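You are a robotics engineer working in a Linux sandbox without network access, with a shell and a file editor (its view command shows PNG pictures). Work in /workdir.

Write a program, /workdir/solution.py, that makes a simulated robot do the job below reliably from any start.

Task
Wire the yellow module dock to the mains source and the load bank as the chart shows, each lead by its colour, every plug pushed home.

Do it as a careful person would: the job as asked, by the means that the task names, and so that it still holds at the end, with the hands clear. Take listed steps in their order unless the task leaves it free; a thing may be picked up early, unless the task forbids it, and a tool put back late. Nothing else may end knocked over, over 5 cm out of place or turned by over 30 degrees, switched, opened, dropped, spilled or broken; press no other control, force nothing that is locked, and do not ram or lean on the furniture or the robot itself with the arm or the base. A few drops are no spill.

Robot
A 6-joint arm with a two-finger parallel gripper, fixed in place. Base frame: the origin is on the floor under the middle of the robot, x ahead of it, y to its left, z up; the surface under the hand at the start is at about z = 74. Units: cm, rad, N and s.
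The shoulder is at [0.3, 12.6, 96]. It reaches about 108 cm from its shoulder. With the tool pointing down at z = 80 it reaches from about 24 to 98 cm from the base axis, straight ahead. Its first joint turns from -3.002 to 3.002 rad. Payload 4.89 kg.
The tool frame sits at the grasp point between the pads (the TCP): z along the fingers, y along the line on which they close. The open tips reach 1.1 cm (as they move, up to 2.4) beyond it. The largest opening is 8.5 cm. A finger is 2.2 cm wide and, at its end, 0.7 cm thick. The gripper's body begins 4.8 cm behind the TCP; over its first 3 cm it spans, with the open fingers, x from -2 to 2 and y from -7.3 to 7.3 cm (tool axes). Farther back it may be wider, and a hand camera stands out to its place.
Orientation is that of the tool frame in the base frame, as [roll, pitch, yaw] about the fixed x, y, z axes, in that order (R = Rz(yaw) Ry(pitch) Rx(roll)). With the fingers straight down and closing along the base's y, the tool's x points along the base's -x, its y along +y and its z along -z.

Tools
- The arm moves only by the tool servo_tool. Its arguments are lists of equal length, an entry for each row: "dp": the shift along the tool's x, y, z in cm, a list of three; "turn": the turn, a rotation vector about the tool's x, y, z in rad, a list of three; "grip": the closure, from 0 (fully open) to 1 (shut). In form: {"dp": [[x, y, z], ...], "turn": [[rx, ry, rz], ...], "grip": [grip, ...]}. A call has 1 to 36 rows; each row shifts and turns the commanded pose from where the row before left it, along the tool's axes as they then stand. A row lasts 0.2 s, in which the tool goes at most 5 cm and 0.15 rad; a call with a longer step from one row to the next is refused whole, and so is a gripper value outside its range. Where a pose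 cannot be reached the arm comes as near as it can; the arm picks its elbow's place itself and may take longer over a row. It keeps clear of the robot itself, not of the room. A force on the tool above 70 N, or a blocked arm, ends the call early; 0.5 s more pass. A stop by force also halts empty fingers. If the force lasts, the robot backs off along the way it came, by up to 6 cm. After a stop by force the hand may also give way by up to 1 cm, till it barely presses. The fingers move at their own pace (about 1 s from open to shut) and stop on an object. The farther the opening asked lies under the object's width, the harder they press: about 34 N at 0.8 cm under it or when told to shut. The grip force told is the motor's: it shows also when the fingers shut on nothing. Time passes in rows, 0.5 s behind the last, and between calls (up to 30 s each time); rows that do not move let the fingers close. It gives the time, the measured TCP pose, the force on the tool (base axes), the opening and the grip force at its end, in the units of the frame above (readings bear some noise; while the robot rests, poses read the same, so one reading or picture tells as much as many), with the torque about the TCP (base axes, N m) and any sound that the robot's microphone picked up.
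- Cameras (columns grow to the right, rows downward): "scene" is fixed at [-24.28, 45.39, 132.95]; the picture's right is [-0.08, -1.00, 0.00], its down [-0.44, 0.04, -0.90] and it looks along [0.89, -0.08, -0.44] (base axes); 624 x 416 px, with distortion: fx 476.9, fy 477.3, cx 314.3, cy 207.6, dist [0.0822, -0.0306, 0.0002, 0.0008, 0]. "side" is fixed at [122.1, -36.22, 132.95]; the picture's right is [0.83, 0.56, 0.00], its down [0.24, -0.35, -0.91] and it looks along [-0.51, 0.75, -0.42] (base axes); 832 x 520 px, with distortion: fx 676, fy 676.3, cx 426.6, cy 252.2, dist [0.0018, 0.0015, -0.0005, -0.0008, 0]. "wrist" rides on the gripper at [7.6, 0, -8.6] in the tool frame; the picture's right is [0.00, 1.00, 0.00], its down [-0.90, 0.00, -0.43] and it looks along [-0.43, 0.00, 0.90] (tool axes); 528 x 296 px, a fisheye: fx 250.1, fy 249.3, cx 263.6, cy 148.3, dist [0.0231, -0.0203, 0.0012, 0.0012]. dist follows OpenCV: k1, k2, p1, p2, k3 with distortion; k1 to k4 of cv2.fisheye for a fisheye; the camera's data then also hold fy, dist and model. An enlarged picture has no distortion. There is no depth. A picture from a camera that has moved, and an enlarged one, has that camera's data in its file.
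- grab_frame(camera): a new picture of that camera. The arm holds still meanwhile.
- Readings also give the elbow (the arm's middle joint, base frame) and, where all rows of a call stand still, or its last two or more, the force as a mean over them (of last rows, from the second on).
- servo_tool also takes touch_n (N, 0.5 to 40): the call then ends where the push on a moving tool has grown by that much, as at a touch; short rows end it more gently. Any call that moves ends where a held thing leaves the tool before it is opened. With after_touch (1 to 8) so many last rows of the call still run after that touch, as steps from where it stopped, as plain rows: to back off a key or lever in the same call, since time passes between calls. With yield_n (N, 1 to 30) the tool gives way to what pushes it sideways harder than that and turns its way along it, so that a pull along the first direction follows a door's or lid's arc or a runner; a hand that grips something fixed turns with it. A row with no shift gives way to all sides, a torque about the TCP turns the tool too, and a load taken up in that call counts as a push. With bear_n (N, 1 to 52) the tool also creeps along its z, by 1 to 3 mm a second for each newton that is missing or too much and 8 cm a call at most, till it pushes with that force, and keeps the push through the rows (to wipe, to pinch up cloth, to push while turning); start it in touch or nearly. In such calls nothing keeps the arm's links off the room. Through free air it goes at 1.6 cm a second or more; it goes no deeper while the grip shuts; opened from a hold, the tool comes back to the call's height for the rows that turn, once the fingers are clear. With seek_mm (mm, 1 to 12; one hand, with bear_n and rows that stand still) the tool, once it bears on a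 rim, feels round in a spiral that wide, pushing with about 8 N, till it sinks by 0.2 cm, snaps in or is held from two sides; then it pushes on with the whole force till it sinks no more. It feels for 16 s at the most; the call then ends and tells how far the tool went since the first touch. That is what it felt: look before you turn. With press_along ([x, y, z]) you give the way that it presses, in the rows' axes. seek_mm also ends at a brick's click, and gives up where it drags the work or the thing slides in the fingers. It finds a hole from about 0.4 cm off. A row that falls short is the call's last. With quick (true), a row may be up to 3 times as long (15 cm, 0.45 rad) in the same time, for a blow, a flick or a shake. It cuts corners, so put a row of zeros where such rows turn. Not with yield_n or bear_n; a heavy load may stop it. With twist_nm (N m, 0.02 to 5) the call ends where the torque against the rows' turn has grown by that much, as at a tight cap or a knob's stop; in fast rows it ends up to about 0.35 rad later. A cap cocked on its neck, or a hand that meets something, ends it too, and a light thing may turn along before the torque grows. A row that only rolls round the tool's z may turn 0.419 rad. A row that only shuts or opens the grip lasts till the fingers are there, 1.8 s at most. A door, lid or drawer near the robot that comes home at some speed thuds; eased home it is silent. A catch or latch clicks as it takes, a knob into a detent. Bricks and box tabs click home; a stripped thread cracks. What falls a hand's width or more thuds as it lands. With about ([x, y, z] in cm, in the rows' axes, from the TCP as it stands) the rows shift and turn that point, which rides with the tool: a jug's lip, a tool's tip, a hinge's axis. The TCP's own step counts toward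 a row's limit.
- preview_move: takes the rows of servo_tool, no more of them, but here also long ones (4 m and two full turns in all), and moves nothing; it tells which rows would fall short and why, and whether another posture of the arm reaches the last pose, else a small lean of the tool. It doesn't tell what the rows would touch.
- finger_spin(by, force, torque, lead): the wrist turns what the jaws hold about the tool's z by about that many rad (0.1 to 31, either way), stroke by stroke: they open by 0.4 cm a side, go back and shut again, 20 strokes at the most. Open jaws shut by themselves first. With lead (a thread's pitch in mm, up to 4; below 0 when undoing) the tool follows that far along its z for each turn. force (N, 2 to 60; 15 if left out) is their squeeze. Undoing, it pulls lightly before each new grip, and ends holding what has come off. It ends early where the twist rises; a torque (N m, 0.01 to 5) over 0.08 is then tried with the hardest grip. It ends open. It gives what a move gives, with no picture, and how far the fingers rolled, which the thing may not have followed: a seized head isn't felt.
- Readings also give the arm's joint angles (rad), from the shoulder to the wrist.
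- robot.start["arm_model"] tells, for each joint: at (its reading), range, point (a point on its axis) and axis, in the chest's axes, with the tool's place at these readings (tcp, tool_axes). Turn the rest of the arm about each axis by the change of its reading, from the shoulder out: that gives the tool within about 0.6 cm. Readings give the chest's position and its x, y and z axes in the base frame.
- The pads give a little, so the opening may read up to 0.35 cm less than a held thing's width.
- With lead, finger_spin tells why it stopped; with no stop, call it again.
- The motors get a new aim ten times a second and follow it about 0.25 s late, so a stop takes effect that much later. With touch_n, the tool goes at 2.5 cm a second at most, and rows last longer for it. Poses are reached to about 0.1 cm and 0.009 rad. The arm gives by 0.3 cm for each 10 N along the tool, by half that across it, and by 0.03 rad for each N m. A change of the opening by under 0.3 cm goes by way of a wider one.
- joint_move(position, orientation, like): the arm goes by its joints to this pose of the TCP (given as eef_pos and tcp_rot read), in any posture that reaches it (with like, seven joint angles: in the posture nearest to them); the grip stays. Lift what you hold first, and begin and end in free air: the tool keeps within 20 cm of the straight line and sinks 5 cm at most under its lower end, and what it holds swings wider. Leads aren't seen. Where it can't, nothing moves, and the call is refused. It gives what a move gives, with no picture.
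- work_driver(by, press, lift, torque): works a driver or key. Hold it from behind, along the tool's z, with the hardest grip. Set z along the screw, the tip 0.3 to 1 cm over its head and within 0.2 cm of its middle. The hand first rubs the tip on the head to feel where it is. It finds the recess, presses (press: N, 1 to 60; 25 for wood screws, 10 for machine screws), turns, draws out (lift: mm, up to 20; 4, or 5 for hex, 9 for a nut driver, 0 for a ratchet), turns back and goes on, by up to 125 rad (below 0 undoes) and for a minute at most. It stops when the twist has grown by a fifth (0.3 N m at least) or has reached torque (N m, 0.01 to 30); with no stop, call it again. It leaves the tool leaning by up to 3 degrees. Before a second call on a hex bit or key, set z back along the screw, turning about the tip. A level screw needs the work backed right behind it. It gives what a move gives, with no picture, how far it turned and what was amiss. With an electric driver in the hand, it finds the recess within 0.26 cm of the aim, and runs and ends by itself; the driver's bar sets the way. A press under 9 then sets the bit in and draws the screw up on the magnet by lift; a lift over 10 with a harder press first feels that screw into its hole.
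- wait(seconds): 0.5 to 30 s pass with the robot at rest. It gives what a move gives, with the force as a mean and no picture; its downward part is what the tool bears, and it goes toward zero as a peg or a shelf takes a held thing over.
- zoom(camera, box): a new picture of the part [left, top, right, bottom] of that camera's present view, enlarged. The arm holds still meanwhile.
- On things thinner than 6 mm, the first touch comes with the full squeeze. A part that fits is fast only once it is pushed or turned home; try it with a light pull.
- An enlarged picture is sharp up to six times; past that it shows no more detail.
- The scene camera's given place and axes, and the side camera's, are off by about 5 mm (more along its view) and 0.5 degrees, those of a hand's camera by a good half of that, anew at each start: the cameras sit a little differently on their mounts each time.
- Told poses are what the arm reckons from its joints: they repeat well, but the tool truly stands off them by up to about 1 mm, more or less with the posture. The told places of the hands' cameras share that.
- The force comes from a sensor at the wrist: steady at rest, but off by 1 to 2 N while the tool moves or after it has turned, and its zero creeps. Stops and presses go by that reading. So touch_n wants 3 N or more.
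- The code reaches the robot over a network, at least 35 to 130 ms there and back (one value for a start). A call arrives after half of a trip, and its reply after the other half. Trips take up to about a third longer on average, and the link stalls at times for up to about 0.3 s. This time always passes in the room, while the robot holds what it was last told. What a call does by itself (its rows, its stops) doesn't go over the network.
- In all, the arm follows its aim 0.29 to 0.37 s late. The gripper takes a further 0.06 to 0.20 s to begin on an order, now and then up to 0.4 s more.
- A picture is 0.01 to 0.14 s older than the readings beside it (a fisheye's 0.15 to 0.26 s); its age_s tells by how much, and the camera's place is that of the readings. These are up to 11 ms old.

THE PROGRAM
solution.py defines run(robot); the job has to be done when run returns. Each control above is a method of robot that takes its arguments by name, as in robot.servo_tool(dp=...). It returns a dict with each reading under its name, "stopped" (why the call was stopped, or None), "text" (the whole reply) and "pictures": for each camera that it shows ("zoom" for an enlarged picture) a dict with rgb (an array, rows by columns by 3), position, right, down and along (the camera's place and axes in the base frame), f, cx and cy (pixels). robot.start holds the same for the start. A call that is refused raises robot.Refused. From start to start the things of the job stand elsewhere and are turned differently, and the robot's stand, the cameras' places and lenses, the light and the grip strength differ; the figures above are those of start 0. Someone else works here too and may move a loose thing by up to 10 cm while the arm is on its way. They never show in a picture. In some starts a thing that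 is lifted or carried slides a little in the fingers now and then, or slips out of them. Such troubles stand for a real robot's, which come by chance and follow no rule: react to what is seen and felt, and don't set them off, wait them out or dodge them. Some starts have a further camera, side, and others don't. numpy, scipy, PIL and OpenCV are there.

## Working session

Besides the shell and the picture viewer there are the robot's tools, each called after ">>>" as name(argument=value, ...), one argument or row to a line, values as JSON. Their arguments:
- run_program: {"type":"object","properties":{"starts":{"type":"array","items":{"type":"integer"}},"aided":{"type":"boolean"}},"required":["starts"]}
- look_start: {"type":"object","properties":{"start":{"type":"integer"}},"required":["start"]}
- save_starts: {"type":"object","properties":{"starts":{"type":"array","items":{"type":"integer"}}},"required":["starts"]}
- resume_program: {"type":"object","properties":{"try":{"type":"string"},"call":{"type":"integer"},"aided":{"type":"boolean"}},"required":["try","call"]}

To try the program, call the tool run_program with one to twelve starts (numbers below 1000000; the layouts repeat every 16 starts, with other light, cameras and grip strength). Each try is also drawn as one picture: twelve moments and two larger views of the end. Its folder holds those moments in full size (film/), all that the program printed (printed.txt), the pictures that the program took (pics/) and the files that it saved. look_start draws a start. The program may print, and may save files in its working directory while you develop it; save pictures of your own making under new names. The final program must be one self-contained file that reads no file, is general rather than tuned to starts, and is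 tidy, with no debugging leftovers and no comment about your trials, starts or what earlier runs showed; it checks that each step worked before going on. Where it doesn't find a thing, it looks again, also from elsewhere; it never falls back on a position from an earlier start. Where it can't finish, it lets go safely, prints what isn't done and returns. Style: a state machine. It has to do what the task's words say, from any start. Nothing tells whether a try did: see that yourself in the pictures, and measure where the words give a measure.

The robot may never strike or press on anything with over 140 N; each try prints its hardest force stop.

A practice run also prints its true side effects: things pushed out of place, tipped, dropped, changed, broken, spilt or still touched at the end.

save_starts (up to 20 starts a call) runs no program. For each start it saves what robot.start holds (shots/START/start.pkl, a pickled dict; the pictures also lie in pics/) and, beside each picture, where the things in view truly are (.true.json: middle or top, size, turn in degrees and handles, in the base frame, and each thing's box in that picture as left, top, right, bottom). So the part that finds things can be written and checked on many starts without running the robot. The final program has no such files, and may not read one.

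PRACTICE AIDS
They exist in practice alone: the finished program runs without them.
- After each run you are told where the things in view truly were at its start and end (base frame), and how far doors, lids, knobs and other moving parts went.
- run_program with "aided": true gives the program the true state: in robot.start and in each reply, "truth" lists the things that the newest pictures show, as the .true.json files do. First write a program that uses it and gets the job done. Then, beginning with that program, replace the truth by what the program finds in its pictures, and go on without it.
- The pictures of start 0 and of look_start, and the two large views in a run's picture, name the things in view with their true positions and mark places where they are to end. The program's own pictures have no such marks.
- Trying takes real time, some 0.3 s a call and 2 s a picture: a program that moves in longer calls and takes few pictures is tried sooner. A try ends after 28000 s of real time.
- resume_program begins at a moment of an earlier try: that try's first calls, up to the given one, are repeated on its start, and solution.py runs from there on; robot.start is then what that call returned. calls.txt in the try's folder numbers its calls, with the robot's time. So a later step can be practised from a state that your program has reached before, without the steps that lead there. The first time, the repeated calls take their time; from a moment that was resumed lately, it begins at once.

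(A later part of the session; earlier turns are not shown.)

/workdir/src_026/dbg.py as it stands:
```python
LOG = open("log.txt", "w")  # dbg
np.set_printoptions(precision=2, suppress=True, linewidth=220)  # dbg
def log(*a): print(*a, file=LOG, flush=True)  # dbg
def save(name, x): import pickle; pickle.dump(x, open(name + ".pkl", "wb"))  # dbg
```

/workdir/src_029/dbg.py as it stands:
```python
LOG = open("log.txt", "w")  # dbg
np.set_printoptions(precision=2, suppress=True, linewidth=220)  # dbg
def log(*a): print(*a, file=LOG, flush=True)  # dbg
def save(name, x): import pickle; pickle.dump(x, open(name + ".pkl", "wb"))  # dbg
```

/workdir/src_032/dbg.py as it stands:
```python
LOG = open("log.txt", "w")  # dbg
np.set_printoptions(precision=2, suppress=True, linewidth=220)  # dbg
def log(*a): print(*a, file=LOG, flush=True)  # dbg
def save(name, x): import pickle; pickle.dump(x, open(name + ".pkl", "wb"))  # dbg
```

```bash
cd /workdir && cat build.py && cp solution.py solution_dbg_032.py && python3 build.py final && wc solution.py && sed -n 1,420p solution.py
```

```text
import glob,sys
final='final' in sys.argv
src=[open(f).read() for f in sorted(glob.glob('/workdir/src/[a-z]_*.py'))]
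src.insert(1,open('/workdir/src/dbg.py').read())
s=''.join(src)
for a in sys.argv[1:]:
    if a.endswith('.py'): s+=open(a).read()
if final: s=''.join(l for l in s.splitlines(True) if not l.rstrip().endswith('# dbg'))
compile(s,'solution.py','exec')
open('/workdir/solution.py','w').write(s); print(len(s.splitlines()),'lines')
1567 lines
 1567 10135 83740 solution.py
from collections import Counter, namedtuple
from enum import Enum, auto

import cv2
import numpy as np
from scipy.optimize import least_squares
from scipy.spatial import cKDTree
from scipy.spatial.transform import Rotation

UP = np.array([0.0, 0.0, 1.0])


# ---------------------------------------------------------------- geometry

def unit(v):
    return v / np.linalg.norm(v, axis=-1, keepdims=True)


def wrap(angle):
    return (angle + np.pi) % (2 * np.pi) - np.pi


def direction(heading, pitch=0.0):
    heading, pitch = np.broadcast_arrays(heading, pitch)
    return np.stack([np.cos(heading) * np.cos(pitch), np.sin(heading) * np.cos(pitch), np.sin(pitch)], -1)


def bearing(v):
    return np.arctan2(v[1], v[0])


def rotvec(v):
    return Rotation.from_rotvec(v).as_matrix()


def combinations(*values):
    return np.stack(np.meshgrid(*values, indexing="ij"), -1).reshape(-1, len(values))


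def plane_grid(origin, across, down, half_across, half_down, step):
    a, b = np.meshgrid(np.arange(-half_across, half_across + 1e-6, step),
                       np.arange(-half_down, half_down + 1e-6, step))
    return origin + a[..., None] * across + b[..., None] * down


FINGERS_DOWN = np.diag([-1.0, 1.0, -1.0])


def tool_axes(angles):
    """Angles are heading (away from the camera), roll about it and lean of the tips towards it."""
    heading, roll, lean = angles
    return Rotation.from_euler("ZXY", [heading, roll, -lean]).as_matrix() @ FINGERS_DOWN


def tool_angles(axes):
    return Rotation.from_matrix(axes @ FINGERS_DOWN).as_euler("ZXY") * [1, 1, -1]


class View:
    """A picture with its camera; axes holds right, down and along as columns."""

    def __init__(self, picture):
        self.rgb = picture["rgb"]
        axes = np.column_stack([picture[k] for k in ("right", "down", "along")])
        self.told = np.array(picture["position"], float), Rotation.from_matrix(axes).as_matrix()
        self.position, self.axes = self.told
        self.f = np.array([picture["f"], picture.get("fy", picture["f"])])
        self.centre = np.array([picture["cx"], picture["cy"]])
        self.dist = picture.get("dist")
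        self.fisheye = picture.get("model") == "fisheye"
        self.size = np.array(self.rgb.shape[1::-1])
        self.free_rows = self.size[1]
        self.close_up = False   # whether glare and deep shade count as a lead's colour
        self.maps = {}

    def correct(self, mount):
        """Apply the error of the mount: a shift and a turn in the camera's own axes."""
        position, axes = self.told
        self.position, self.axes = position + axes @ mount[:3], axes @ rotvec(mount[3:])
        return self

    def pixels(self, xy):
        if self.dist is not None:
            k, r2 = self.dist, np.sum(xy * xy, -1, keepdims=True) + 1e-12
            if self.fisheye:
                t = np.arctan(np.sqrt(r2))
                xy = xy * t * (1 + k[0] * t**2 + k[1] * t**4 + k[2] * t**6 + k[3] * t**8) / np.sqrt(r2)
            else:
                r2 = np.minimum(r2, 1.0)
                xy = xy * (1 + k[0] * r2 + k[1] * r2**2)
        return xy * self.f + self.centre

    def project(self, points):
        q = (np.asarray(points) - self.position) @ self.axes
        return self.pixels(q[..., :2] / np.maximum(q[..., 2:], 1e-3))

    def rays(self, uv):
        xy = (np.asarray(uv) - self.centre) / self.f
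        return unit(np.concatenate([xy, np.ones_like(xy[..., :1])], -1) @ self.axes.T)

    def meet(self, uv, point, normal):
        """Where the rays of these pixels meet a plane."""
        rays = self.rays(uv)
        return self.position + rays * (((point - self.position) @ normal) / (rays @ normal))[..., None]

    def shows(self, points, margin=0):
        uv = self.project(points)
        return np.all((uv >= margin) & (uv <= np.array([self.size[0], self.free_rows]) - 1 - margin), -1)

    def sample(self, image, points):
        return sample_pixels(image, self.project(points))


def sample_pixels(image, uv):
    flat = np.clip(uv, -9, 9999).astype(np.float32).reshape(-1, 2)
    padded = np.concatenate([flat, np.zeros((-len(flat) % 1024, 2), np.float32)]).reshape(-1, 1024, 2)
    values = cv2.remap(image, padded, None, cv2.INTER_LINEAR).reshape((-1,) + image.shape[2:])
    return values[:len(flat)].reshape(uv.shape[:-1] + image.shape[2:])


# ---------------------------------------------------------------- arm

CAMERA_AT = np.array([7.6, 0.0, -8.6])
CAMERA_AXES = np.array([[0.0, -0.902, -0.431], [1.0, 0.0, 0.0], [0.0, -0.431, 0.902]])
FINGERS_FROM = 0.16     # open fingers hide the wrist picture below this slope
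WIDEST = 8.6
SHOULDER, ELBOW, WRIST_ROLL = 1, 3, 6
STAND_RADIUS, STAND_TOP = 29.0, 100.0


class Kinematics:
    """The joint chain of robot.start, to tell which poses are comfortably in reach."""

    def __init__(self, start):
        model = start["arm_model"]
        self.at, self.range = np.array(model["at"]), np.array(model["range"])
        self.axes = np.array(model["axis"])
        self.points = np.array(model["point"]) + start["chest position"]
        self.tcp = np.array(model["tcp"]) + start["chest position"]
        self.tool = Rotation.from_matrix(np.array(model["tool_axes"]).T).as_matrix()
        self.bearing = self.at[0] - bearing(self.tcp)

    def forward(self, q):
        turn, shift, axes, points = np.eye(3), np.zeros(3), [], []
        for step, axis, point in zip(rotvec(self.axes * (q - self.at)[:, None]), self.axes, self.points):
            axes.append(turn @ axis)
            points.append(turn @ point + shift)
            turn, shift = turn @ step, shift + turn @ (point - step @ point)
        return turn @ self.tcp + shift, turn @ self.tool, np.array(axes), np.array(points)

    def unwrap(self, position, heading):
        """The same heading, counted so that the last joint stays inside its range."""
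        middle = bearing(position) + self.bearing
        return middle + wrap(heading - middle)

    def solve(self, position, angles):
        """The joint angles for a pose, in the posture that the arm starts in, or None."""
        q, axes = self.at.copy(), tool_axes(angles)
        q[0] = bearing(position) + self.bearing
        q[WRIST_ROLL] = q[0] - self.unwrap(position, angles[0])
        for _ in range(30):
            p, r, joint_axes, joint_points = self.forward(q)
            error = np.r_[(position - p) / 30, Rotation.from_matrix(axes @ r.T).as_rotvec()]
            if np.linalg.norm(error) < 1e-3:
                return q
            jacobian = np.vstack([np.cross(joint_axes, p - joint_points).T / 30, joint_axes.T])
            step = np.linalg.solve(jacobian.T @ jacobian + 1e-3 * np.eye(len(q)), jacobian.T @ error)
            q += step / max(1.0, np.abs(step).max() / 0.4)
        return None

    def reaches(self, position, angles):
        """Whether the joints have room to spare, and neither the hand nor the upper arm meets the robot's body."""
        q, hand = self.solve(position, angles), np.array([position, position + tool_axes(angles) @ (CAMERA_AT * 1.35)])
        if q is None or np.any((np.hypot(hand[:, 0], hand[:, 1]) < STAND_RADIUS) & (hand[:, 2] < STAND_TOP)):
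            return False
        inside = (q >= self.range[:, 0] + 0.08) & (q <= self.range[:, 1] - 0.08)
        return bool(np.all(inside | (self.range[:, 0] == self.range[:, 1])) and 0.4 < q[ELBOW] < 2.6
                    and q[SHOULDER] > np.interp(q[0], [0.2, 0.6, 1.5], [-0.55, -0.22, -0.15]))

    def in_reach(self, position, angles):
        """The position, moved towards the middle of the arm's reach as far as it has to be."""
        way = direction(bearing(position)) * np.sign(62.0 - np.hypot(*position[:2]))
        return next((position + way * step for step in range(0, 22, 2) if self.reaches(position + way * step, angles)), position)


class Arm:
    """Moves the tool through poses in the base frame and takes pictures with the wrist camera."""

    def __init__(self, robot):
        self.robot = robot
        self.kinematics = Kinematics(robot.start)
        self.lens = View(robot.start["pictures"]["wrist"])
        self.mount = np.zeros(6)
        self.heard = ""
        self.wary = False       # a cable may have caught on the hand, so all moves end at a light pull
        self.read(robot.start)
        self.opening = min(self.width + 0.1, WIDEST)
        self.aim_here()

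    def read(self, reply):
        self.position = np.array(reply["eef_pos"], float)
        self.axes = Rotation.from_euler("xyz", reply["tcp_rot"]).as_matrix()
        self.force = np.array(reply.get("mean force", reply["force"]), float)
        self.width = reply["grip_width"]
        self.stopped = reply["stopped"]
        self.heard += str(reply.get("heard", ""))

    def aim_here(self):
        self.aim, self.angles = self.position.copy(), tool_angles(self.axes)
        self.angles[0] = self.kinematics.unwrap(self.aim, self.angles[0])

    def follow(self, poses, opening=None, step=4.0, turn=0.12, rest=2, **options):
        """Go through poses (position, angles); tells whether nothing stopped the move."""
        if opening is not None:
            self.opening = opening
        if self.wary and poses:
            options.setdefault("touch_n", 10)
        self.aim_here()
        path = [np.r_[self.aim, self.angles]]
        for position, angles in poses:
            goal = np.r_[position, self.kinematics.unwrap(position, angles[0]), angles[1:]]
            change = goal - path[-1]
            rows = max(np.linalg.norm(change[:3]) / step, np.linalg.norm(change[3:]) / turn, 1e-6)
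            path += list(np.linspace(path[-1], goal, int(np.ceil(rows)) + 1)[1:])
        path += [path[-1]] * rest
        axes = [tool_axes(pose[3:]) for pose in path]
        shifts = [(r.T @ (b[:3] - a[:3])).tolist() for a, b, r in zip(path, path[1:], axes)]
        turns = [Rotation.from_matrix(a.T @ b).as_rotvec().round(7).tolist() for a, b in zip(axes, axes[1:])]
        grip = float(np.clip(1 - self.opening / WIDEST, 0, 1))
        for first in range(0, len(shifts), 36):
            rows = slice(first, first + 36)
            self.read(self.robot.servo_tool(dp=shifts[rows], turn=turns[rows],
                                            grip=[grip] * len(shifts[rows]), **options))
            if self.stopped:
                break
        self.aim, self.angles = path[-1][:3].copy(), path[-1][3:].copy()
        if self.stopped or np.linalg.norm(self.position - self.aim) > 1.5:
            self.aim_here()
            return False
        return True

    def move(self, position, angles=None, **options):
        return self.follow([(position, self.angles if angles is None else angles)], **options)

    def swing(self, position, angles):
        """Go by the joints through free air, where the straight way is barred."""
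        like = self.kinematics.solve(position, angles)
        try:
            self.read(self.robot.joint_move(position=position.tolist(), like=(self.kinematics.at if like is None else like).tolist(),
                                            orientation=Rotation.from_matrix(tool_axes(angles)).as_euler("xyz").tolist()))
        except self.robot.Refused:
            pass
        self.aim_here()

    def grip(self, opening, **options):
        self.follow([], opening=opening, rest=3, **options)

    def picture(self, point, half, fingers_hide=True):
        """An enlarged wrist picture that shows half cm to each side of a point."""
        q = CAMERA_AXES.T @ (self.axes.T @ (point - self.position) - CAMERA_AT)
        middle, reach = np.clip(q[:2] / max(q[2], 1.0), -0.5, 0.5), min(half / max(q[2], 1.0), 0.8)
        ends = np.clip(self.lens.pixels(middle + np.array([[-reach, 0], [reach, 0]])), 0, self.lens.size)
        row = float(ends[:, 1].mean())
        reply = self.robot.zoom(camera="wrist", box=[float(ends[0, 0]), row - 7, float(ends[1, 0]), row + 7])
        view = View(reply["pictures"]["zoom"]).correct(self.mount)
        if fingers_hide:
            view.free_rows = int(np.clip(view.centre[1] + FINGERS_FROM * view.f[1], 1, view.size[1]))
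        return view

    def viewpoint(self, point, angles, distance, slope):
        """The tool's position from which the point shows at that distance, slope above the middle."""
        sight = CAMERA_AXES @ unit(np.array([0.0, -slope, 1.0]))
        return point - tool_axes(angles) @ (CAMERA_AT + sight * distance)


# ---------------------------------------------------------------- the panels and their sockets

# Socket rows as seen from the front: each socket's distance to the right of the row's middle.
ROWS = {"dock": {"U": -12.15, "V": -6.65, "W": -1.15, "+": 6.65, "-": 12.15},
        "source": {"U": -5.5, "V": 0.0, "W": 5.5},
        "load": {"-": -2.75, "+": 2.75}}
# Where to look for the other rows: to the right of and above the dock's.
ROW_BESIDE_DOCK = {"source": (-33.3, -4.6), "load": (31.9, -4.6)}
DOCK_ROW_HEIGHT = 12.38
BENCH_ABOUT = 74.0


def brightness(view):
    if "brightness" not in view.maps:
        view.maps["brightness"] = view.rgb.astype(np.float32) @ np.array([0.4, 0.5, 0.1], np.float32)
    return view.maps["brightness"]


def find_dock(view):
    """Rough row pose (x, y, z, heading) of the yellow bar in a wide picture, and how well it fits."""
    red, green, blue = view.rgb.astype(np.float32).transpose(2, 0, 1)
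    yellow = np.clip(((np.minimum(red, green) - blue) / (np.maximum(red, green) + 20) - 0.2) / 0.2, 0, 1)
    section = [(0.0, -1.3), (0.0, 2.8), (2.8, 3.4)]
    inner = [(s, n, h) for s in np.linspace(-14.3, 14.3, 9) for n, h in section]
    outer = [(s, n, h) for s in np.linspace(-10, 10, 6) for n, h in [(0.0, -4.0), (6.5, 4.0)]]
    outer += [(s, n, h) for s in (-18.0, 18.0) for n, h in section]
    s, n, h = np.array(inner + outer).T
    weights = np.r_[np.full(len(inner), 1 / len(inner)), np.full(len(outer), -1 / len(outer))]
    z = BENCH_ABOUT + DOCK_ROW_HEIGHT

    def scores(poses):
        cos, sin = np.cos(poses[:, 2:]), np.sin(poses[:, 2:])
        points = np.stack([poses[:, :1] + sin * s + cos * n, poses[:, 1:2] - cos * s + sin * n, z + h + 0 * cos], -1)
        return view.sample(yellow, points) @ weights

    places = combinations(np.arange(-110.0, 110, 2), np.arange(-110.0, 110, 2), [z + 1.5])
    places = places[(view.sample(cv2.dilate(yellow, np.ones((5, 5))), places) > 0.5)
                    & (np.hypot(places[:, 0], places[:, 1]) < 115)]
    if not len(places):
        return None, 0.0
    poses = np.array([(p[0], p[1], bearing(p) + turn) for p in places for turn in np.arange(-1.3, 1.31, 0.1)])
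    poses = poses[np.argmax(scores(poses))] + combinations(*[np.linspace(-1, 1, 11)] * 3) * [3, 3, 0.15]
    fit = scores(poses)
    x, y, heading = poses[fit > fit.max() - 0.03].mean(0)
    return np.array([x, y, z, heading]), float(fit.max())


def socket_centre(view, guess, heading, share=0.9):
    """The middle of a socket's dark rim near a guess, if that share of the rim shows."""
    angle, radius = np.linspace(0, 2 * np.pi, 48, endpoint=False), np.arange(0.64, 1.4, 0.02)
    right = direction(heading - np.pi / 2)
    spokes = np.cos(angle)[:, None] * right + np.sin(angle)[:, None] * UP
    terms = np.column_stack([np.ones_like(angle), np.cos(angle), np.sin(angle), np.cos(2 * angle), np.sin(2 * angle)])
    for _ in range(2):
        points = guess + spokes[:, None] * radius[:, None]
        if not view.shows(points).all():
            return None
        rise = np.gradient(cv2.GaussianBlur(view.sample(brightness(view), points), (9, 1), 1.5), axis=1)
        weight = np.clip(rise - 0.5 * rise.max(1, keepdims=True), 0, None) + 1e-9
        edge, good = weight @ radius / weight.sum(1), np.ones(len(angle), bool)
        for _ in range(3):
            shape = np.linalg.lstsq(terms[good], edge[good], rcond=None)[0]
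            miss = np.abs(terms @ shape - edge)
            good = miss < max(0.03, 2 * np.median(miss))
        guess = guess + shape[1] * right + shape[2] * UP
    return guess if np.mean(miss < 0.04) >= share and 0.8 < shape[0] < 1.25 else None


def find_row(view, pose, offsets, slack):
    """Pixels of a row's sockets, by label, sought within slack cm of the row's supposed pose."""
    span = max(abs(o) for o in offsets.values())
    grid = plane_grid(pose[:3], direction(pose[3] - np.pi / 2), -UP, span + slack + 1, slack + 1, 0.1)
    radius = np.hypot(*np.meshgrid(*[np.arange(-14, 15) * 0.1] * 2))
    pattern = np.interp(radius, [0.3, 0.4, 0.65, 0.78, 0.92, 1.08], [0.2, 0.45, 0.45, 0.15, 0.15, 1.0])
    flat = cv2.copyMakeBorder(view.sample(brightness(view), grid), 14, 14, 14, 14, cv2.BORDER_REPLICATE)
    match = cv2.matchTemplate(flat, pattern.astype(np.float32), cv2.TM_CCOEFF_NORMED) * view.shows(grid, 8)
    wide, border = cv2.dilate(match, np.ones((7, 5))), int(span * 10)
    best, cells = -1.0, None
    for scale, slant in combinations(np.arange(0.85, 1.16, 0.025), np.arange(-0.12, 0.121, 0.03)):
        steps = np.round(np.outer(list(offsets.values()), [slant, 1]) * scale * 10).astype(int)
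        total = sum(np.roll(wide, tuple(-step), (0, 1)) for step in steps)[:, border:-border]
        if total.max() > best:
            best, cells = total.max(), steps + np.unravel_index(total.argmax(), total.shape) + [0, border]
    found = {}
    for label, (row, column) in zip(offsets, cells):
        window = slice(max(row - 4, 0), max(row + 5, 0)), slice(max(column - 4, 0), max(column + 5, 0))
        if match[window].size and match[window].max() > 0.7:
            guess = grid[window].reshape(-1, 3)[match[window].argmax()]
            centre = socket_centre(view, guess, pose[3])
            if centre is not None:
                found[label] = view.project(centre)
    return found


class Station:
    """The three socket rows, fitted together with the wrist camera's mount to all sightings.

    Station coordinates are (to the right of the dock's middle, into the panels, above the bench).
    """

    def __init__(self, dock):
        self.rows = {"dock": dock}
        self.guesses = dict(self.rows)
        self.sightings = []

    @property
    def heading(self):
        return self.rows["dock"][3]

    @property
    def bench(self):
        return self.rows["dock"][2] - DOCK_ROW_HEIGHT

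    @property
    def axes(self):
        return np.column_stack([direction(self.heading - np.pi / 2), direction(self.heading), UP])

    def place(self, local):
        return np.r_[self.rows["dock"][:2], self.bench] + np.asarray(local) @ self.axes.T

    def local(self, points):
        return (points - self.place(np.zeros(3))) @ self.axes

    def expect(self, row):
        right, up = ROW_BESIDE_DOCK[row]
        self.rows[row] = self.guesses[row] = np.r_[self.place([right, 0, DOCK_ROW_HEIGHT + up]), self.heading]

    def socket(self, socket, rows=None):
        row, label = socket
        pose = (rows or self.rows)[row]
        return pose[:3] + direction(pose[3] - np.pi / 2) * ROWS[row][label]

    def inward(self, socket):
        return direction(self.rows[socket[0]][3])

    def times_seen(self, row):
        return sum(seen == row for _, seen, _ in self.sightings)

    def agrees(self, view, row, found):
        """Whether these sockets show about where they are supposed to be."""
        places = view.meet(np.array(list(found.values())), self.rows[row][:3], direction(self.rows[row][3]))
        return np.linalg.norm(places - [self.socket((row, label)) for label in found], axis=1).max() < 1.5

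    def adjust(self, mount):
        """Refit the rows and the mount; returns the mount and the misfit in cm."""
```

```bash
cd /workdir && sed -n 420,850p solution.py
```

```text
        """Refit the rows and the mount; returns the mount and the misfit in cm."""
        names = list(self.rows)

        def misfit(x):
            rows = dict(zip(names, x[6:].reshape(-1, 4)))
            errors = []
            for view, row, found in self.sightings:
                points = np.array([self.socket((row, label), rows) for label in found])
                miss = view.correct(x[:6]).project(points) - np.array(list(found.values()))
                errors.append((miss / view.f).ravel() * np.linalg.norm(rows[row][:3] - view.position))
            return np.concatenate(errors)

        def residuals(x):
            drift = (x[6:].reshape(-1, 4) - [self.guesses[n] for n in names]) / [5, 5, 2, 0.1]
            return np.r_[misfit(x) / 0.04, x[:6] / [0.25, 0.25, 0.5, 0.005, 0.005, 0.005], drift.ravel()]

        x = least_squares(residuals, np.concatenate([mount] + [self.rows[n] for n in names]),
                          loss="soft_l1", x_scale="jac").x
        self.rows = dict(zip(names, x[6:].reshape(-1, 4)))
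        return x[:6], float(np.sqrt(np.mean(misfit(x) ** 2)))


# ---------------------------------------------------------------- plugs and cables in pictures

PIN, BODY, BODY_RADIUS, PIN_RADIUS = 2.0, 3.8, 0.75, 0.29
HUES = {"red": (-22, 12), "brown": (13, 35), "yellow": (38, 72), "green": (105, 156), "blue": (197, 235)}
MAT_HUE = 173.0

# The middle of the plug's body, the unit vector towards its pin and how well the pictures agree.
Plug = namedtuple("Plug", "middle axis fit")


def ramp(x, low, high):
    return np.clip((x - low) / (high - low), 0, 1)


def colour_map(view, colour):
    """How much each pixel looks like that lead (or like brass), from 0 to 1."""
    if "hsv" not in view.maps:
        view.maps["hsv"] = cv2.cvtColor(cv2.GaussianBlur(view.rgb.astype(np.float32) / 255, (0, 0), 0.7), cv2.COLOR_RGB2HSV)
    if colour not in view.maps:
        hue, saturation, value = view.maps["hsv"].transpose(2, 0, 1)
        hue = (hue + 60) % 360 - 60
        if colour == "brass":
            member = ramp(hue, 28, 38) * ramp(hue, 135, 85) * ramp(saturation, 0.08, 0.2) * ramp(value, 0.1, 0.2)
        else:
            low, high = HUES[colour]
            mat = hue[(np.abs(hue - MAT_HUE) < 16) & (saturation > 0.25)]
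            if colour == "green" and mat.size > 0.15 * hue.size:
                high += np.median(mat) - MAT_HUE
            member = (ramp(hue, low - 4, low + 4) * ramp(hue, high + 4, high - 4)
                      * ramp(saturation, 0.18, 0.32) * ramp(value * (2 if view.close_up else 1), 0.12, 0.24))
            if view.close_up:
                member = np.maximum(member, ramp(value, 0.9, 0.98) * ramp(np.abs(hue - MAT_HUE) + 400 * (0.15 - saturation).clip(0), 20, 40))
        view.maps[colour] = member.astype(np.float32)
    return view.maps[colour]


def plug_outline():
    """A plug's outline. Columns: along the axis from the body's middle, aside, the bulge of a rim
    seen at a slant, the outward normal (along, aside), whether it is brass, and a weight."""
    front, rows = BODY / 2, []
    for side in (-1, 1):
        rows += [(t, side * BODY_RADIUS, 0, 0, side, 0, 1) for t in np.linspace(0.2 - front, front - 0.2, 7)]
        rows += [(-front - t, side * r, 0, 0, side, 0, 1) for t, r in [(0.9, 0.40), (1.3, 0.36)]]
        rows += [(front, side * 0.5, 0.56, 0.95, side * 0.3, 0, 2), (-front - 0.15, side * 0.6, -0.2, -0.6, side * 0.8, 0, 1)]
        rows += [(front + t, side * PIN_RADIUS, 0, 0, side, 1, 1) for t in (1.0, 1.3, 1.6)]
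    rows.append((front + PIN, 0, 0.1, 1, 0, 1, 4))
    return np.array(rows, float)


OUTLINE = plug_outline()
BRASS = OUTLINE[:, 5] > 0
WHOLE = OUTLINE[:, 6]
REAR = WHOLE * (OUTLINE[:, 0] < 1.0) * np.where(OUTLINE[:, 0] < -BODY / 2, 3, 1)     # what shows of a fitted plug
GRIPPED = WHOLE * np.where(np.abs(OUTLINE[:, 0]) < BODY / 2, 0.3, 1)                # the pads hide its flanks


def outline_points(view, middles, axes):
    """Points of the outlines of supposed plugs as this camera sees them, and their normals."""
    along, aside, bulge, normal_along, normal_aside = OUTLINE.T[:5, :, None]
    middles, axes = middles[..., None, :], axes[..., None, :]
    sight = unit(middles - view.position)
    side = unit(np.cross(axes, sight))
    centres = middles + along * axes
    slant = np.sign(np.sum((centres - view.position) * axes, -1, keepdims=True))
    points = centres + aside * side + bulge * slant * np.cross(side, axes) * -1
    return points, normal_along * np.cross(sight, side) + normal_aside * side


def outline_colours(view, colour, points):
    """The colour that belongs inside the outline, sampled at points (..., outline, 3)."""
    uv = view.project(points)
    values = np.empty(uv.shape[:-1], np.float32)
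    values[..., BRASS] = sample_pixels(colour_map(view, "brass"), uv[..., BRASS, :])
    values[..., ~BRASS] = sample_pixels(colour_map(view, colour), uv[..., ~BRASS, :])
    return values


def plug_fit(views, colour, middles, axes, gap, weights=WHOLE):
    """For each supposed plug, how well its outline shows in the pictures, up to 1."""
    total, shown = 0.0, 0.0
    for view in views:
        points, normals = outline_points(view, middles, axes)
        contrast = outline_colours(view, colour, points - gap * normals) - outline_colours(view, colour, points + gap * normals)
        seen = view.shows(middles + axes * 3.0) & view.shows(middles - axes * 2.0)
        total, shown = total + contrast @ weights / weights.sum() * seen, shown + seen
    return total / np.maximum(shown + 0.2, 1) * (1 + 0.2 / len(views))


def climb(score, start, spread, rounds, count=120):
    """Cross-entropy search for the highest score near a start."""
    random, best, cover = np.random.default_rng(0), np.array(start, float), np.diag(np.square(spread))
    for _ in range(rounds):
        trials = np.vstack([best, random.multivariate_normal(best, cover, count, method="cholesky")])
        elite = trials[np.argsort(-score(trials))[:count // 8]]
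        cover = 0.3 * cover + 0.7 * (elite - best).T @ (elite - best) / len(elite)
        best = elite.mean(0)
    return best


def fit_edges(views, colour, place, start, prior, reaches=(0.3, 0.2), weights=WHOLE):
    """Adjust parameters, which place() turns into a middle and an axis, to the edges in the pictures."""
    x = np.r_[start, 0.0, 0.0]
    for reach in reaches:
        edges = []
        for view in views:
            points, normals = outline_points(view, *place(x[:-2]))
            profile = outline_colours(view, colour, points + np.linspace(-reach, reach, 17)[:, None, None] * normals)
            inside, outside = profile[:3].mean(0), profile[-2:].mean(0)
            share = np.clip((profile - outside) / np.maximum(inside - outside, 0.1), 0, 1).mean(0)
            edge = points + normals * (2 * share - 1)[:, None] * reach
            step = view.project(edge + normals * 0.1) - view.project(edge)
            trust = ramp(inside - outside, 0.4, 0.8) * view.shows(edge, 4) * np.sqrt(weights)
            edges.append((view, view.project(edge), step * 0.1 / np.sum(step * step, -1, keepdims=True), trust))

        def residuals(x):
            fringe = np.where(BRASS, x[-1], x[-2])
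            misses = [trust * (np.sum((pixel - view.project(outline_points(view, *place(x[:-2]))[0])) * across, -1) - fringe)
                      for view, pixel, across, trust in edges]
            return np.concatenate(misses + [prior(x[:-2]) * 0.04, x[-2:] * 0.8]) / 0.04

        x = x + least_squares(lambda step: residuals(x + step), np.zeros(len(x)), loss="soft_l1", max_nfev=8).x
    return x[:-2]


def refine_plug(views, colour, plug, bench):
    def place(poses):
        return poses[..., :3], direction(poses[..., 3], poses[..., 4])

    def score(poses):
        height = poses[:, 2] - bench - BODY_RADIUS
        sunk = np.clip(np.abs(np.sin(poses[:, 4])) * BODY / 2 - height - 0.05, 0, None)
        return plug_fit(views, colour, *place(poses), 0.22) - 0.3 * sunk - 0.03 * np.tanh(np.abs(height)) - 0.05 * np.abs(poses[:, 4])

    pose = np.r_[plug.middle, bearing(plug.axis), np.arcsin(plug.axis[2])]
    pose = climb(score, pose, [0.4, 0.4, 0.4, 0.15, 0.15], 5)
    slid = pose + np.outer(np.arange(-2.5, 2.51, 0.1), np.r_[place(pose)[1], 0, 0])
    either_way = []
    for poses in (slid, slid * [1, 1, 1, 1, -1] + [0, 0, 0, np.pi, 0]):
        rough = climb(score, poses[score(poses).argmax()], [0.2, 0.2, 0.25, 0.08, 0.1], 4)
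        pose = fit_edges(views, colour, place, rough, lambda x: (x - rough) / [0.5, 0.5, 0.3, 0.2, 0.1])
        either_way.append(Plug(*place(pose), float(plug_fit(views, colour, *place(pose), 0.22))))
    return max(either_way, key=lambda plug: plug.fit)


def thick_spots(view, colour, bench):
    """Pixels at which the lead's colour is thicker than a cable."""
    depth = cv2.distanceTransform((colour_map(view, colour)[:view.free_rows] > 0.5).astype(np.uint8), cv2.DIST_L2, 5)
    depth, spots = cv2.GaussianBlur(depth, (0, 0), 1.5), []
    while len(spots) < 12 and depth.max() > 2:
        row, column = np.unravel_index(depth.argmax(), depth.shape)
        radius, pixel = float(depth[row, column]), np.array([column, row], float)
        scale = view.f[0] / ((view.meet(pixel, UP * bench, UP) - view.position) @ view.axes[:, 2])
        if radius < 0.36 * scale:
            break
        if radius < 1.6 * scale:
            spots.append(pixel)
        cv2.circle(depth, (int(column), int(row)), int(3 * radius), 0, -1)
    return spots


def find_plugs(views, colour, bench, allowed):
    """The plugs of that colour whose places are allowed, best first."""
    guesses = combinations([0.75, 1.5, 2.5, 4.0, 6.0, 8.0, 10.0], np.arange(24) * np.pi / 12, [-0.5, 0.0, 0.5], [-0.8, 0.0, 0.8])
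    axes, plugs = direction(guesses[:, 1], guesses[:, 2]), []
    for view in views:
        for pixel in thick_spots(view, colour, bench):
            ray = view.rays(pixel)
            if any(p.fit > 0.6 and np.linalg.norm(np.cross(p.middle - view.position, ray)) < 2.4 for p in plugs):
                continue
            middles = view.position + ray * (bench + guesses[:, :1] - view.position[2]) / ray[2] + axes * guesses[:, 3:]
            keep = allowed(middles)
            if keep.any():
                fit = plug_fit(views, colour, middles[keep], axes[keep], 0.3) - 0.01 * guesses[keep, 0] - 0.08 * np.abs(guesses[keep, 2])
                if fit.max() > 0.25:
                    plugs.append(refine_plug(views, colour, Plug(middles[keep][fit.argmax()], axes[keep][fit.argmax()], 0), bench))
    found = []
    for plug in sorted(plugs, key=lambda p: -p.fit):
        if plug.fit > 0.5 and allowed(plug.middle) and not any(covers(other, plug, views) for other in found):
            found.append(plug)
    return found


def spine(plug, back=-BODY / 2 - 1.2, front=BODY / 2 + PIN):
    return plug.middle + np.linspace(back, front, 15)[:, None] * plug.axis


def covers(plug, other, views):
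    """Whether the other is only this plug again, or its ghost along a line of sight."""
    sights = [unit(other.middle - view.position) for view in views if view.shows(other.middle)]
    return any(np.linalg.norm(np.cross(spine(plug, -2, 2) - other.middle, sight), axis=1).min() < 0.8 for sight in sights)


def plug_nearby(view, colour, plug):
    """A plug seen before, found again in one close picture at the same height."""
    heading, pitch = bearing(plug.axis), np.arcsin(plug.axis[2])

    def place(x):
        return plug.middle + x[..., :3] * [1, 1, 0], direction(heading + x[..., 2], pitch)

    x = climb(lambda x: plug_fit([view], colour, *place(x), 0.18) - 0.03 * np.sum(x * x, -1), np.zeros(3), [0.25, 0.25, 0.05], 5)
    x = fit_edges([view], colour, place, x, lambda x: x / [0.5, 0.5, 0.1], (0.2, 0.15))
    return Plug(*place(x), float(plug_fit([view], colour, *place(x), 0.18)))


def plug_in_hand(view, colour, arm, expected):
    """The plug between the fingers, in the tool frame; it may have slid and swivelled since the grasp."""
    view.close_up = True
    pitch = np.arcsin(expected.axis[2])
    pinched = expected.middle - expected.axis * expected.middle[0] / expected.axis[0]

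    def pose(x):
        """x: how far the plug's middle is ahead of the pads' middle, shifts along y and z, pitch and yaw."""
        axis = direction(np.pi + x[..., 4], x[..., 3])
        return pinched + x[..., :3] * [0, 1, 1] + x[..., :1] * axis, axis

    def place(x):
        middle, axis = pose(x)
        return arm.position + middle @ arm.axes.T, axis @ arm.axes.T

    def score(x, gap):
        unlikely = 0.02 * np.sum(((x - start) / spread) ** 2, -1) + 0.1 * ramp(np.abs(x[..., 3] - pitch), 0.06, 0.2)
        return plug_fit([view], colour, *place(x), gap, GRIPPED) - unlikely

    start, spread = np.array([(expected.middle - pinched) @ expected.axis, 0, 0, pitch, 0]), np.array([0.8, 0.3, 0.15, 0.5, 0.1])
    trials = start + combinations(np.arange(-1.2, 1.21, 0.1), [-0.16, 0, 0.16], [0], np.arange(-1.1, 0.61, 0.05), [-0.08, 0, 0.08])
    rough = climb(lambda x: score(x, 0.12), trials[score(trials, 0.16).argmax()], [0.1, 0.08, 0.1, 0.05, 0.03], 5)
    x = fit_edges([view], colour, place, rough, lambda x: (x - [rough[0], 0, 0, rough[3], 0]) / [0.3, 0.2, 0.05, 0.1, 0.03], (0.15, 0.1), GRIPPED)
    plug = Plug(*pose(x), float(plug_fit([view], colour, *place(x), 0.12, GRIPPED)))
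    return plug


def plug_in_socket(views, colour, socket, inward):
    """How far a plug of that colour stands out from being home, and how well it shows there."""
    across = np.cross(inward, UP)

    def place(x):
        return socket - inward * (BODY / 2 + x[..., :1]) + across * x[..., 1:2], inward + 0 * x[..., :1]

    trials = combinations(np.arange(-0.4, PIN, 0.05), np.arange(-0.3, 0.31, 0.1))
    x = trials[np.argmax(plug_fit(views, colour, *place(trials), 0.15, REAR) - 0.02 * np.abs(trials).sum(1))]
    x = fit_edges(views, colour, place, x, lambda y: (y - x) / 0.3, (0.2, 0.15), REAR)
    return x[0], float(plug_fit(views, colour, *place(x), 0.18, REAR))


# ---------------------------------------------------------------- room for the hand

# What stands on the bench, as boxes (low corner, high corner) in station coordinates.
DOCK_BAR = np.array([[-15.5, 0.0, 10.2], [16.7, 4.5, 16.1]])
FURNITURE = np.array([DOCK_BAR,
                      [[-14.6, 0.8, -1], [-12.4, 3.5, 11]], [[13.5, 0.8, -1], [15.8, 3.5, 11]],        # its legs
                      [[-16.0, -0.1, -1], [-11.2, 4.5, 0.5]], [[12.2, -0.1, -1], [17.2, 4.5, 0.5]],    # their feet
                      [[-18.8, 4.5, -1], [19.8, 40, 17]], [[-19.5, 2.5, 6], [-10, 14, 20.5]],          # module, harness
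                      [[-48.8, 0.0, -1], [-23.1, 30, 12.7]], [[-23.2, 3.2, -1], [-21.3, 6.2, 1.0]],    # source, bracket
                      [[24.9, 0.0, -1], [50.3, 30, 12.7]], [[23.0, 2.5, -1], [25.0, 6.2, 1.0]]])       # load, bracket
BENCH_EDGE = -30.0      # how far the bench reaches out from the panels
LEAD_REACH = 46.0       # how far from the fitted end of a lead its other plug may be laid
TIPS = 2.38             # the nearly shut finger tips lie this far beyond the TCP
SHIFTING_COST = 2.0     # what it costs to take a plug twice
# How a cable hangs from a dock socket: towards its box, into the panel and above the bench.
ARC = np.array([[0, -2, 12.4], [0, -7, 12.4], [3, -10, 11.5], [7, -12, 9], [11, -14, 6], [15, -16, 3]])

# A way to take hold: the TCP's position, the tool's angles, the opening, how awkward it is, what is
# taken ("firm": the body, fit for pushing it in; "plug" or "cable": good only for shifting the plug
# to a better place), and by how much the closing fingers will turn it.
Grasp = namedtuple("Grasp", "position angles opening cost kind turn")


def hand_section(height, opening):
    """Half the hand's depth (x) and width (y) at a height above the finger tips."""
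    half, knuckle = opening / 2, 6.1 + opening / 4
    depth = np.interp(height, [3.7, 3.8, 6.0, 6.1, 10.9, 11.0, 14.9, 15.0], [1.1, 1.45, 1.45, 2.0, 2.0, 3.75, 3.75, 4.6])
    width = np.interp(height, [0, 0.7, 3.0, 4.6, 8.5, 10.5, 11.5, 15], [half + 0.7, half + 1.2, half + 1.5, half + 3.1, knuckle, knuckle, 4.4, 4.6])
    return depth, width


def hand_points(opening):
    """Points on the hand's outside, in the tool frame."""
    points = []
    for height in [0, 0.7, 1.8, 3, 3.8, 4.6, 6.1, 7.3, 8.5, 9.5, 10.5, 11, 12, 13.5, 15, 17, 19, 22]:
        depth, width = hand_section(height, opening)
        around = direction(np.arange(12) * np.pi / 6)[:, :2] if height >= 11 else combinations([-1, 1], [-1, -0.6, 0.6, 1])
        points += [(x * depth, y * width, height) for x, y in around]
    points += list(combinations([-5.8], [-1.6, 1.6], [11, 12.5, 14, 16]))
    points += list(combinations([6.5, 8.5, 10.4], [-1.7, 1.7], [10.7, 12.6, 14.5]))
    return np.array(points) * [1, 1, -1] + [0, 0, TIPS]


def depth_in_camera(x, y, height):
    """How deep points lie in the space that the wrist camera sweeps as the hand comes along its fingers."""
    return np.min([10.4 - x, x - 3.0, 1.7 - np.abs(y), height - 10.7], 0)


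def depth_in_hand(x, y, height, opening):
    """The same for the whole hand."""
    depth, width = hand_section(np.minimum(height, 10.5), opening)
    return np.max([np.min([depth - np.abs(x), width - np.abs(y), height], 0),
                   np.minimum(4.6 - np.hypot(x, y), height - 11), depth_in_camera(x, y, height)], 0)


def lowest(positions, axes, opening):
    """The height of the hand's lowest point; all but the fingers count as lower than they are."""
    points = hand_points(opening)
    return positions[:, 2] + (axes[:, 2] @ points.T - 1.2 * (points[:, 2] < -2)).min(1)


def box_distance(points, box):
    beyond = np.maximum(box[0] - points, points - box[1])
    return np.linalg.norm(beyond.clip(0), axis=-1) + beyond.max(-1).clip(None, 0)


def ridge_map(view, lead, around, blank):
    """Along the middles of a lead's parts, their radius in cm; what lies along the blank line is left out."""
    scale = view.f[0] / ((around - view.position) @ view.axes[:, 2])
    mask = (colour_map(view, lead) > 0.4).astype(np.uint8)
    if blank is not None:
        cv2.polylines(mask, [view.project(blank).round().astype(np.int32)], False, 0, int(2 * scale * (BODY_RADIUS + 0.15)))
    radius = cv2.distanceTransform(mask, cv2.DIST_L2, 5) / scale
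    disc = cv2.getStructuringElement(cv2.MORPH_ELLIPSE, (2 * int(0.55 * scale) + 1,) * 2)
    return (radius * (radius > cv2.dilate(radius, disc) - 0.24)).astype(np.float32)


def cable_cloud(views, station, around, reach, top, blanks):
    """For each lead, the balls (x, y, z, radius) round a place that look like it in all pictures.

    blanks names the leads to look for, each with a line to leave out or None.
    """
    steps = np.arange(-reach, reach + 0.01, 0.25)
    local = station.local(around) * [1, 1, 0] + combinations(steps, steps, np.arange(0.23, top, 0.35))
    points = station.place(local[(box_distance(local, DOCK_BAR) > 2.5) & (local[:, 1] < 2.5)])
    points = points[np.all([view.shows(points) for view in views], 0)] if views else points[:0]
    pixels, cloud = [view.project(points) for view in views], dict.fromkeys(blanks, np.zeros((0, 4)))
    for lead, blank in blanks.items() if len(points) else ():
        radius = np.min([sample_pixels(ridge_map(view, lead, around, blank), uv) for view, uv in zip(views, pixels)], 0)
        cloud[lead] = np.column_stack([points, radius])[radius > 0.05]
    return cloud


def cloud_round_plug(views, overview, station, colour, plug):
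    """The cables round a plug from close pictures, and the raised ones farther off from the overview."""
    blanks = {**dict.fromkeys(HUES), "yellow": spine(plug, BODY / 2), colour: spine(plug)}
    wide = np.vstack(list(cable_cloud(overview, station, plug.middle, 16.0, 15.0, dict.fromkeys(HUES)).values()))
    unseen = ~np.all([view.shows(wide[:, :3]) for view in views], 0)
    return {**cable_cloud(views, station, plug.middle, 12.0, 15.0, blanks), "raised": wide[unseen & (wide[:, 2] > station.bench + 3)]}


def plug_balls(plug):
    """Balls (x, y, z, radius) that stand for the part of a plug that would stop a finger coming down."""
    along = np.arange(-BODY / 2 - 1.2, BODY / 2 + PIN, 0.4)
    return np.column_stack([plug.middle + along[:, None] * plug.axis, np.where(np.abs(along) < BODY / 2 - 0.2, 0.62, 0.28)])


def in_tool_frames(points, positions, axes):
    """x, y and the height above the finger tips of points, for each pose of the hand."""
    x, y, z = ((points - positions[:, None]) @ axes).transpose(2, 0, 1)
    return x, y, TIPS - z


def arc_balls(station, socket):
    """Balls round the place where the plug and the cable of a dock socket will hang."""
    right = station.local(station.socket(socket))[0]
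    line = np.vstack([np.linspace(a, b, 6) for a, b in zip(ARC, ARC[1:])]) * [np.sign(right), 1, 1] + [right, 0, 0]
    return np.column_stack([station.place(line), np.full(len(line), 1.2)])


def touches(grasp, balls, margin=0.0):
    x, y, height = in_tool_frames(balls[:, :3], grasp.position[None], tool_axes(grasp.angles)[None])
    return bool(np.any(depth_in_hand(x, y, height, grasp.opening) + balls[:, 3] + margin > 0))


class Room:
    """Tells how well the hand fits between the furniture, the plugs and the cables.

    failed holds the grasps that did not work, so that others are tried.
    """

    def __init__(self, station, fitted, cloud=None, plugs=(), failed=()):
        self.station, self.plugs, self.failed = station, plugs, failed
        self.cloud = cloud or dict.fromkeys(HUES, np.zeros((0, 4)))
        balls = np.vstack(list(self.cloud.values()))
        self.balls = balls[::len(balls) // 3000 + 1]
        sockets = [station.local(station.socket(socket)) for socket in fitted]
        self.boxes = list(FURNITURE) + [p + np.array([[-0.7, -5.6, -0.7], [0.7, 0, 0.7]]) for p in sockets]

    def clearance(self, positions, axes, opening):
        """The least gap to the furniture and the fitted plugs on the way in along the tool's z."""
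        points = self.station.local(positions[:, None] + hand_points(opening) @ axes.transpose(0, 2, 1)).astype(np.float32)
        way, gap = (axes[:, :, 2] @ self.station.axes)[:, None].astype(np.float32), np.full(len(points), 3.0)
        for back in (0.0, 2.0, 4.5):
            moved = points - way * back
            for box in self.boxes:
                near = np.all((moved > box[0] - 3) & (moved < box[1] + 3), -1)
                np.minimum.at(gap, np.nonzero(near)[0], box_distance(moved[near], box))
        return gap

    def meets_plug(self, positions, axes, opening, target):
        """Whether the fingers would land on a loose plug other than the target, or take it too."""
        thick = self.balls[(self.balls[:, 3] > 0.55) & (np.linalg.norm(np.cross(self.balls[:, :3] - target.middle, target.axis), axis=1) > 1.2)]
        balls = np.vstack([thick * [1, 1, 1, 0.6]] + [plug_balls(plug) for plug in self.plugs if plug is not target])
        x, y, height = in_tool_frames(balls[:, :3], positions, axes)
        return np.any(np.min([1.1 - np.abs(x), opening / 2 + 0.7 - np.abs(y), height], 0) + balls[:, 3] > 0, 1)

    def clutter(self, positions, axes, opening, balls=None):
        """How much cable the hand would pinch, tread on, brush or, worst of all, get the camera under."""
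        balls = self.balls if balls is None else balls
        x, y, height = in_tool_frames(balls[:, :3], positions, axes)
        inside = ramp(depth_in_hand(x, y, height, opening) + balls[:, 3], -0.25, 0.1)
        weight = np.where(height < 2.0, np.where(np.abs(y) < opening / 2, 1.0, 0.5), np.where(height < 6.0, 0.08, 0.2))
        snared = ramp(depth_in_camera(x, y, height) + balls[:, 3], -1.2, 0.0)
        return np.sqrt(np.sum(inside * weight + 2.5 * snared, 1)) / 3
```

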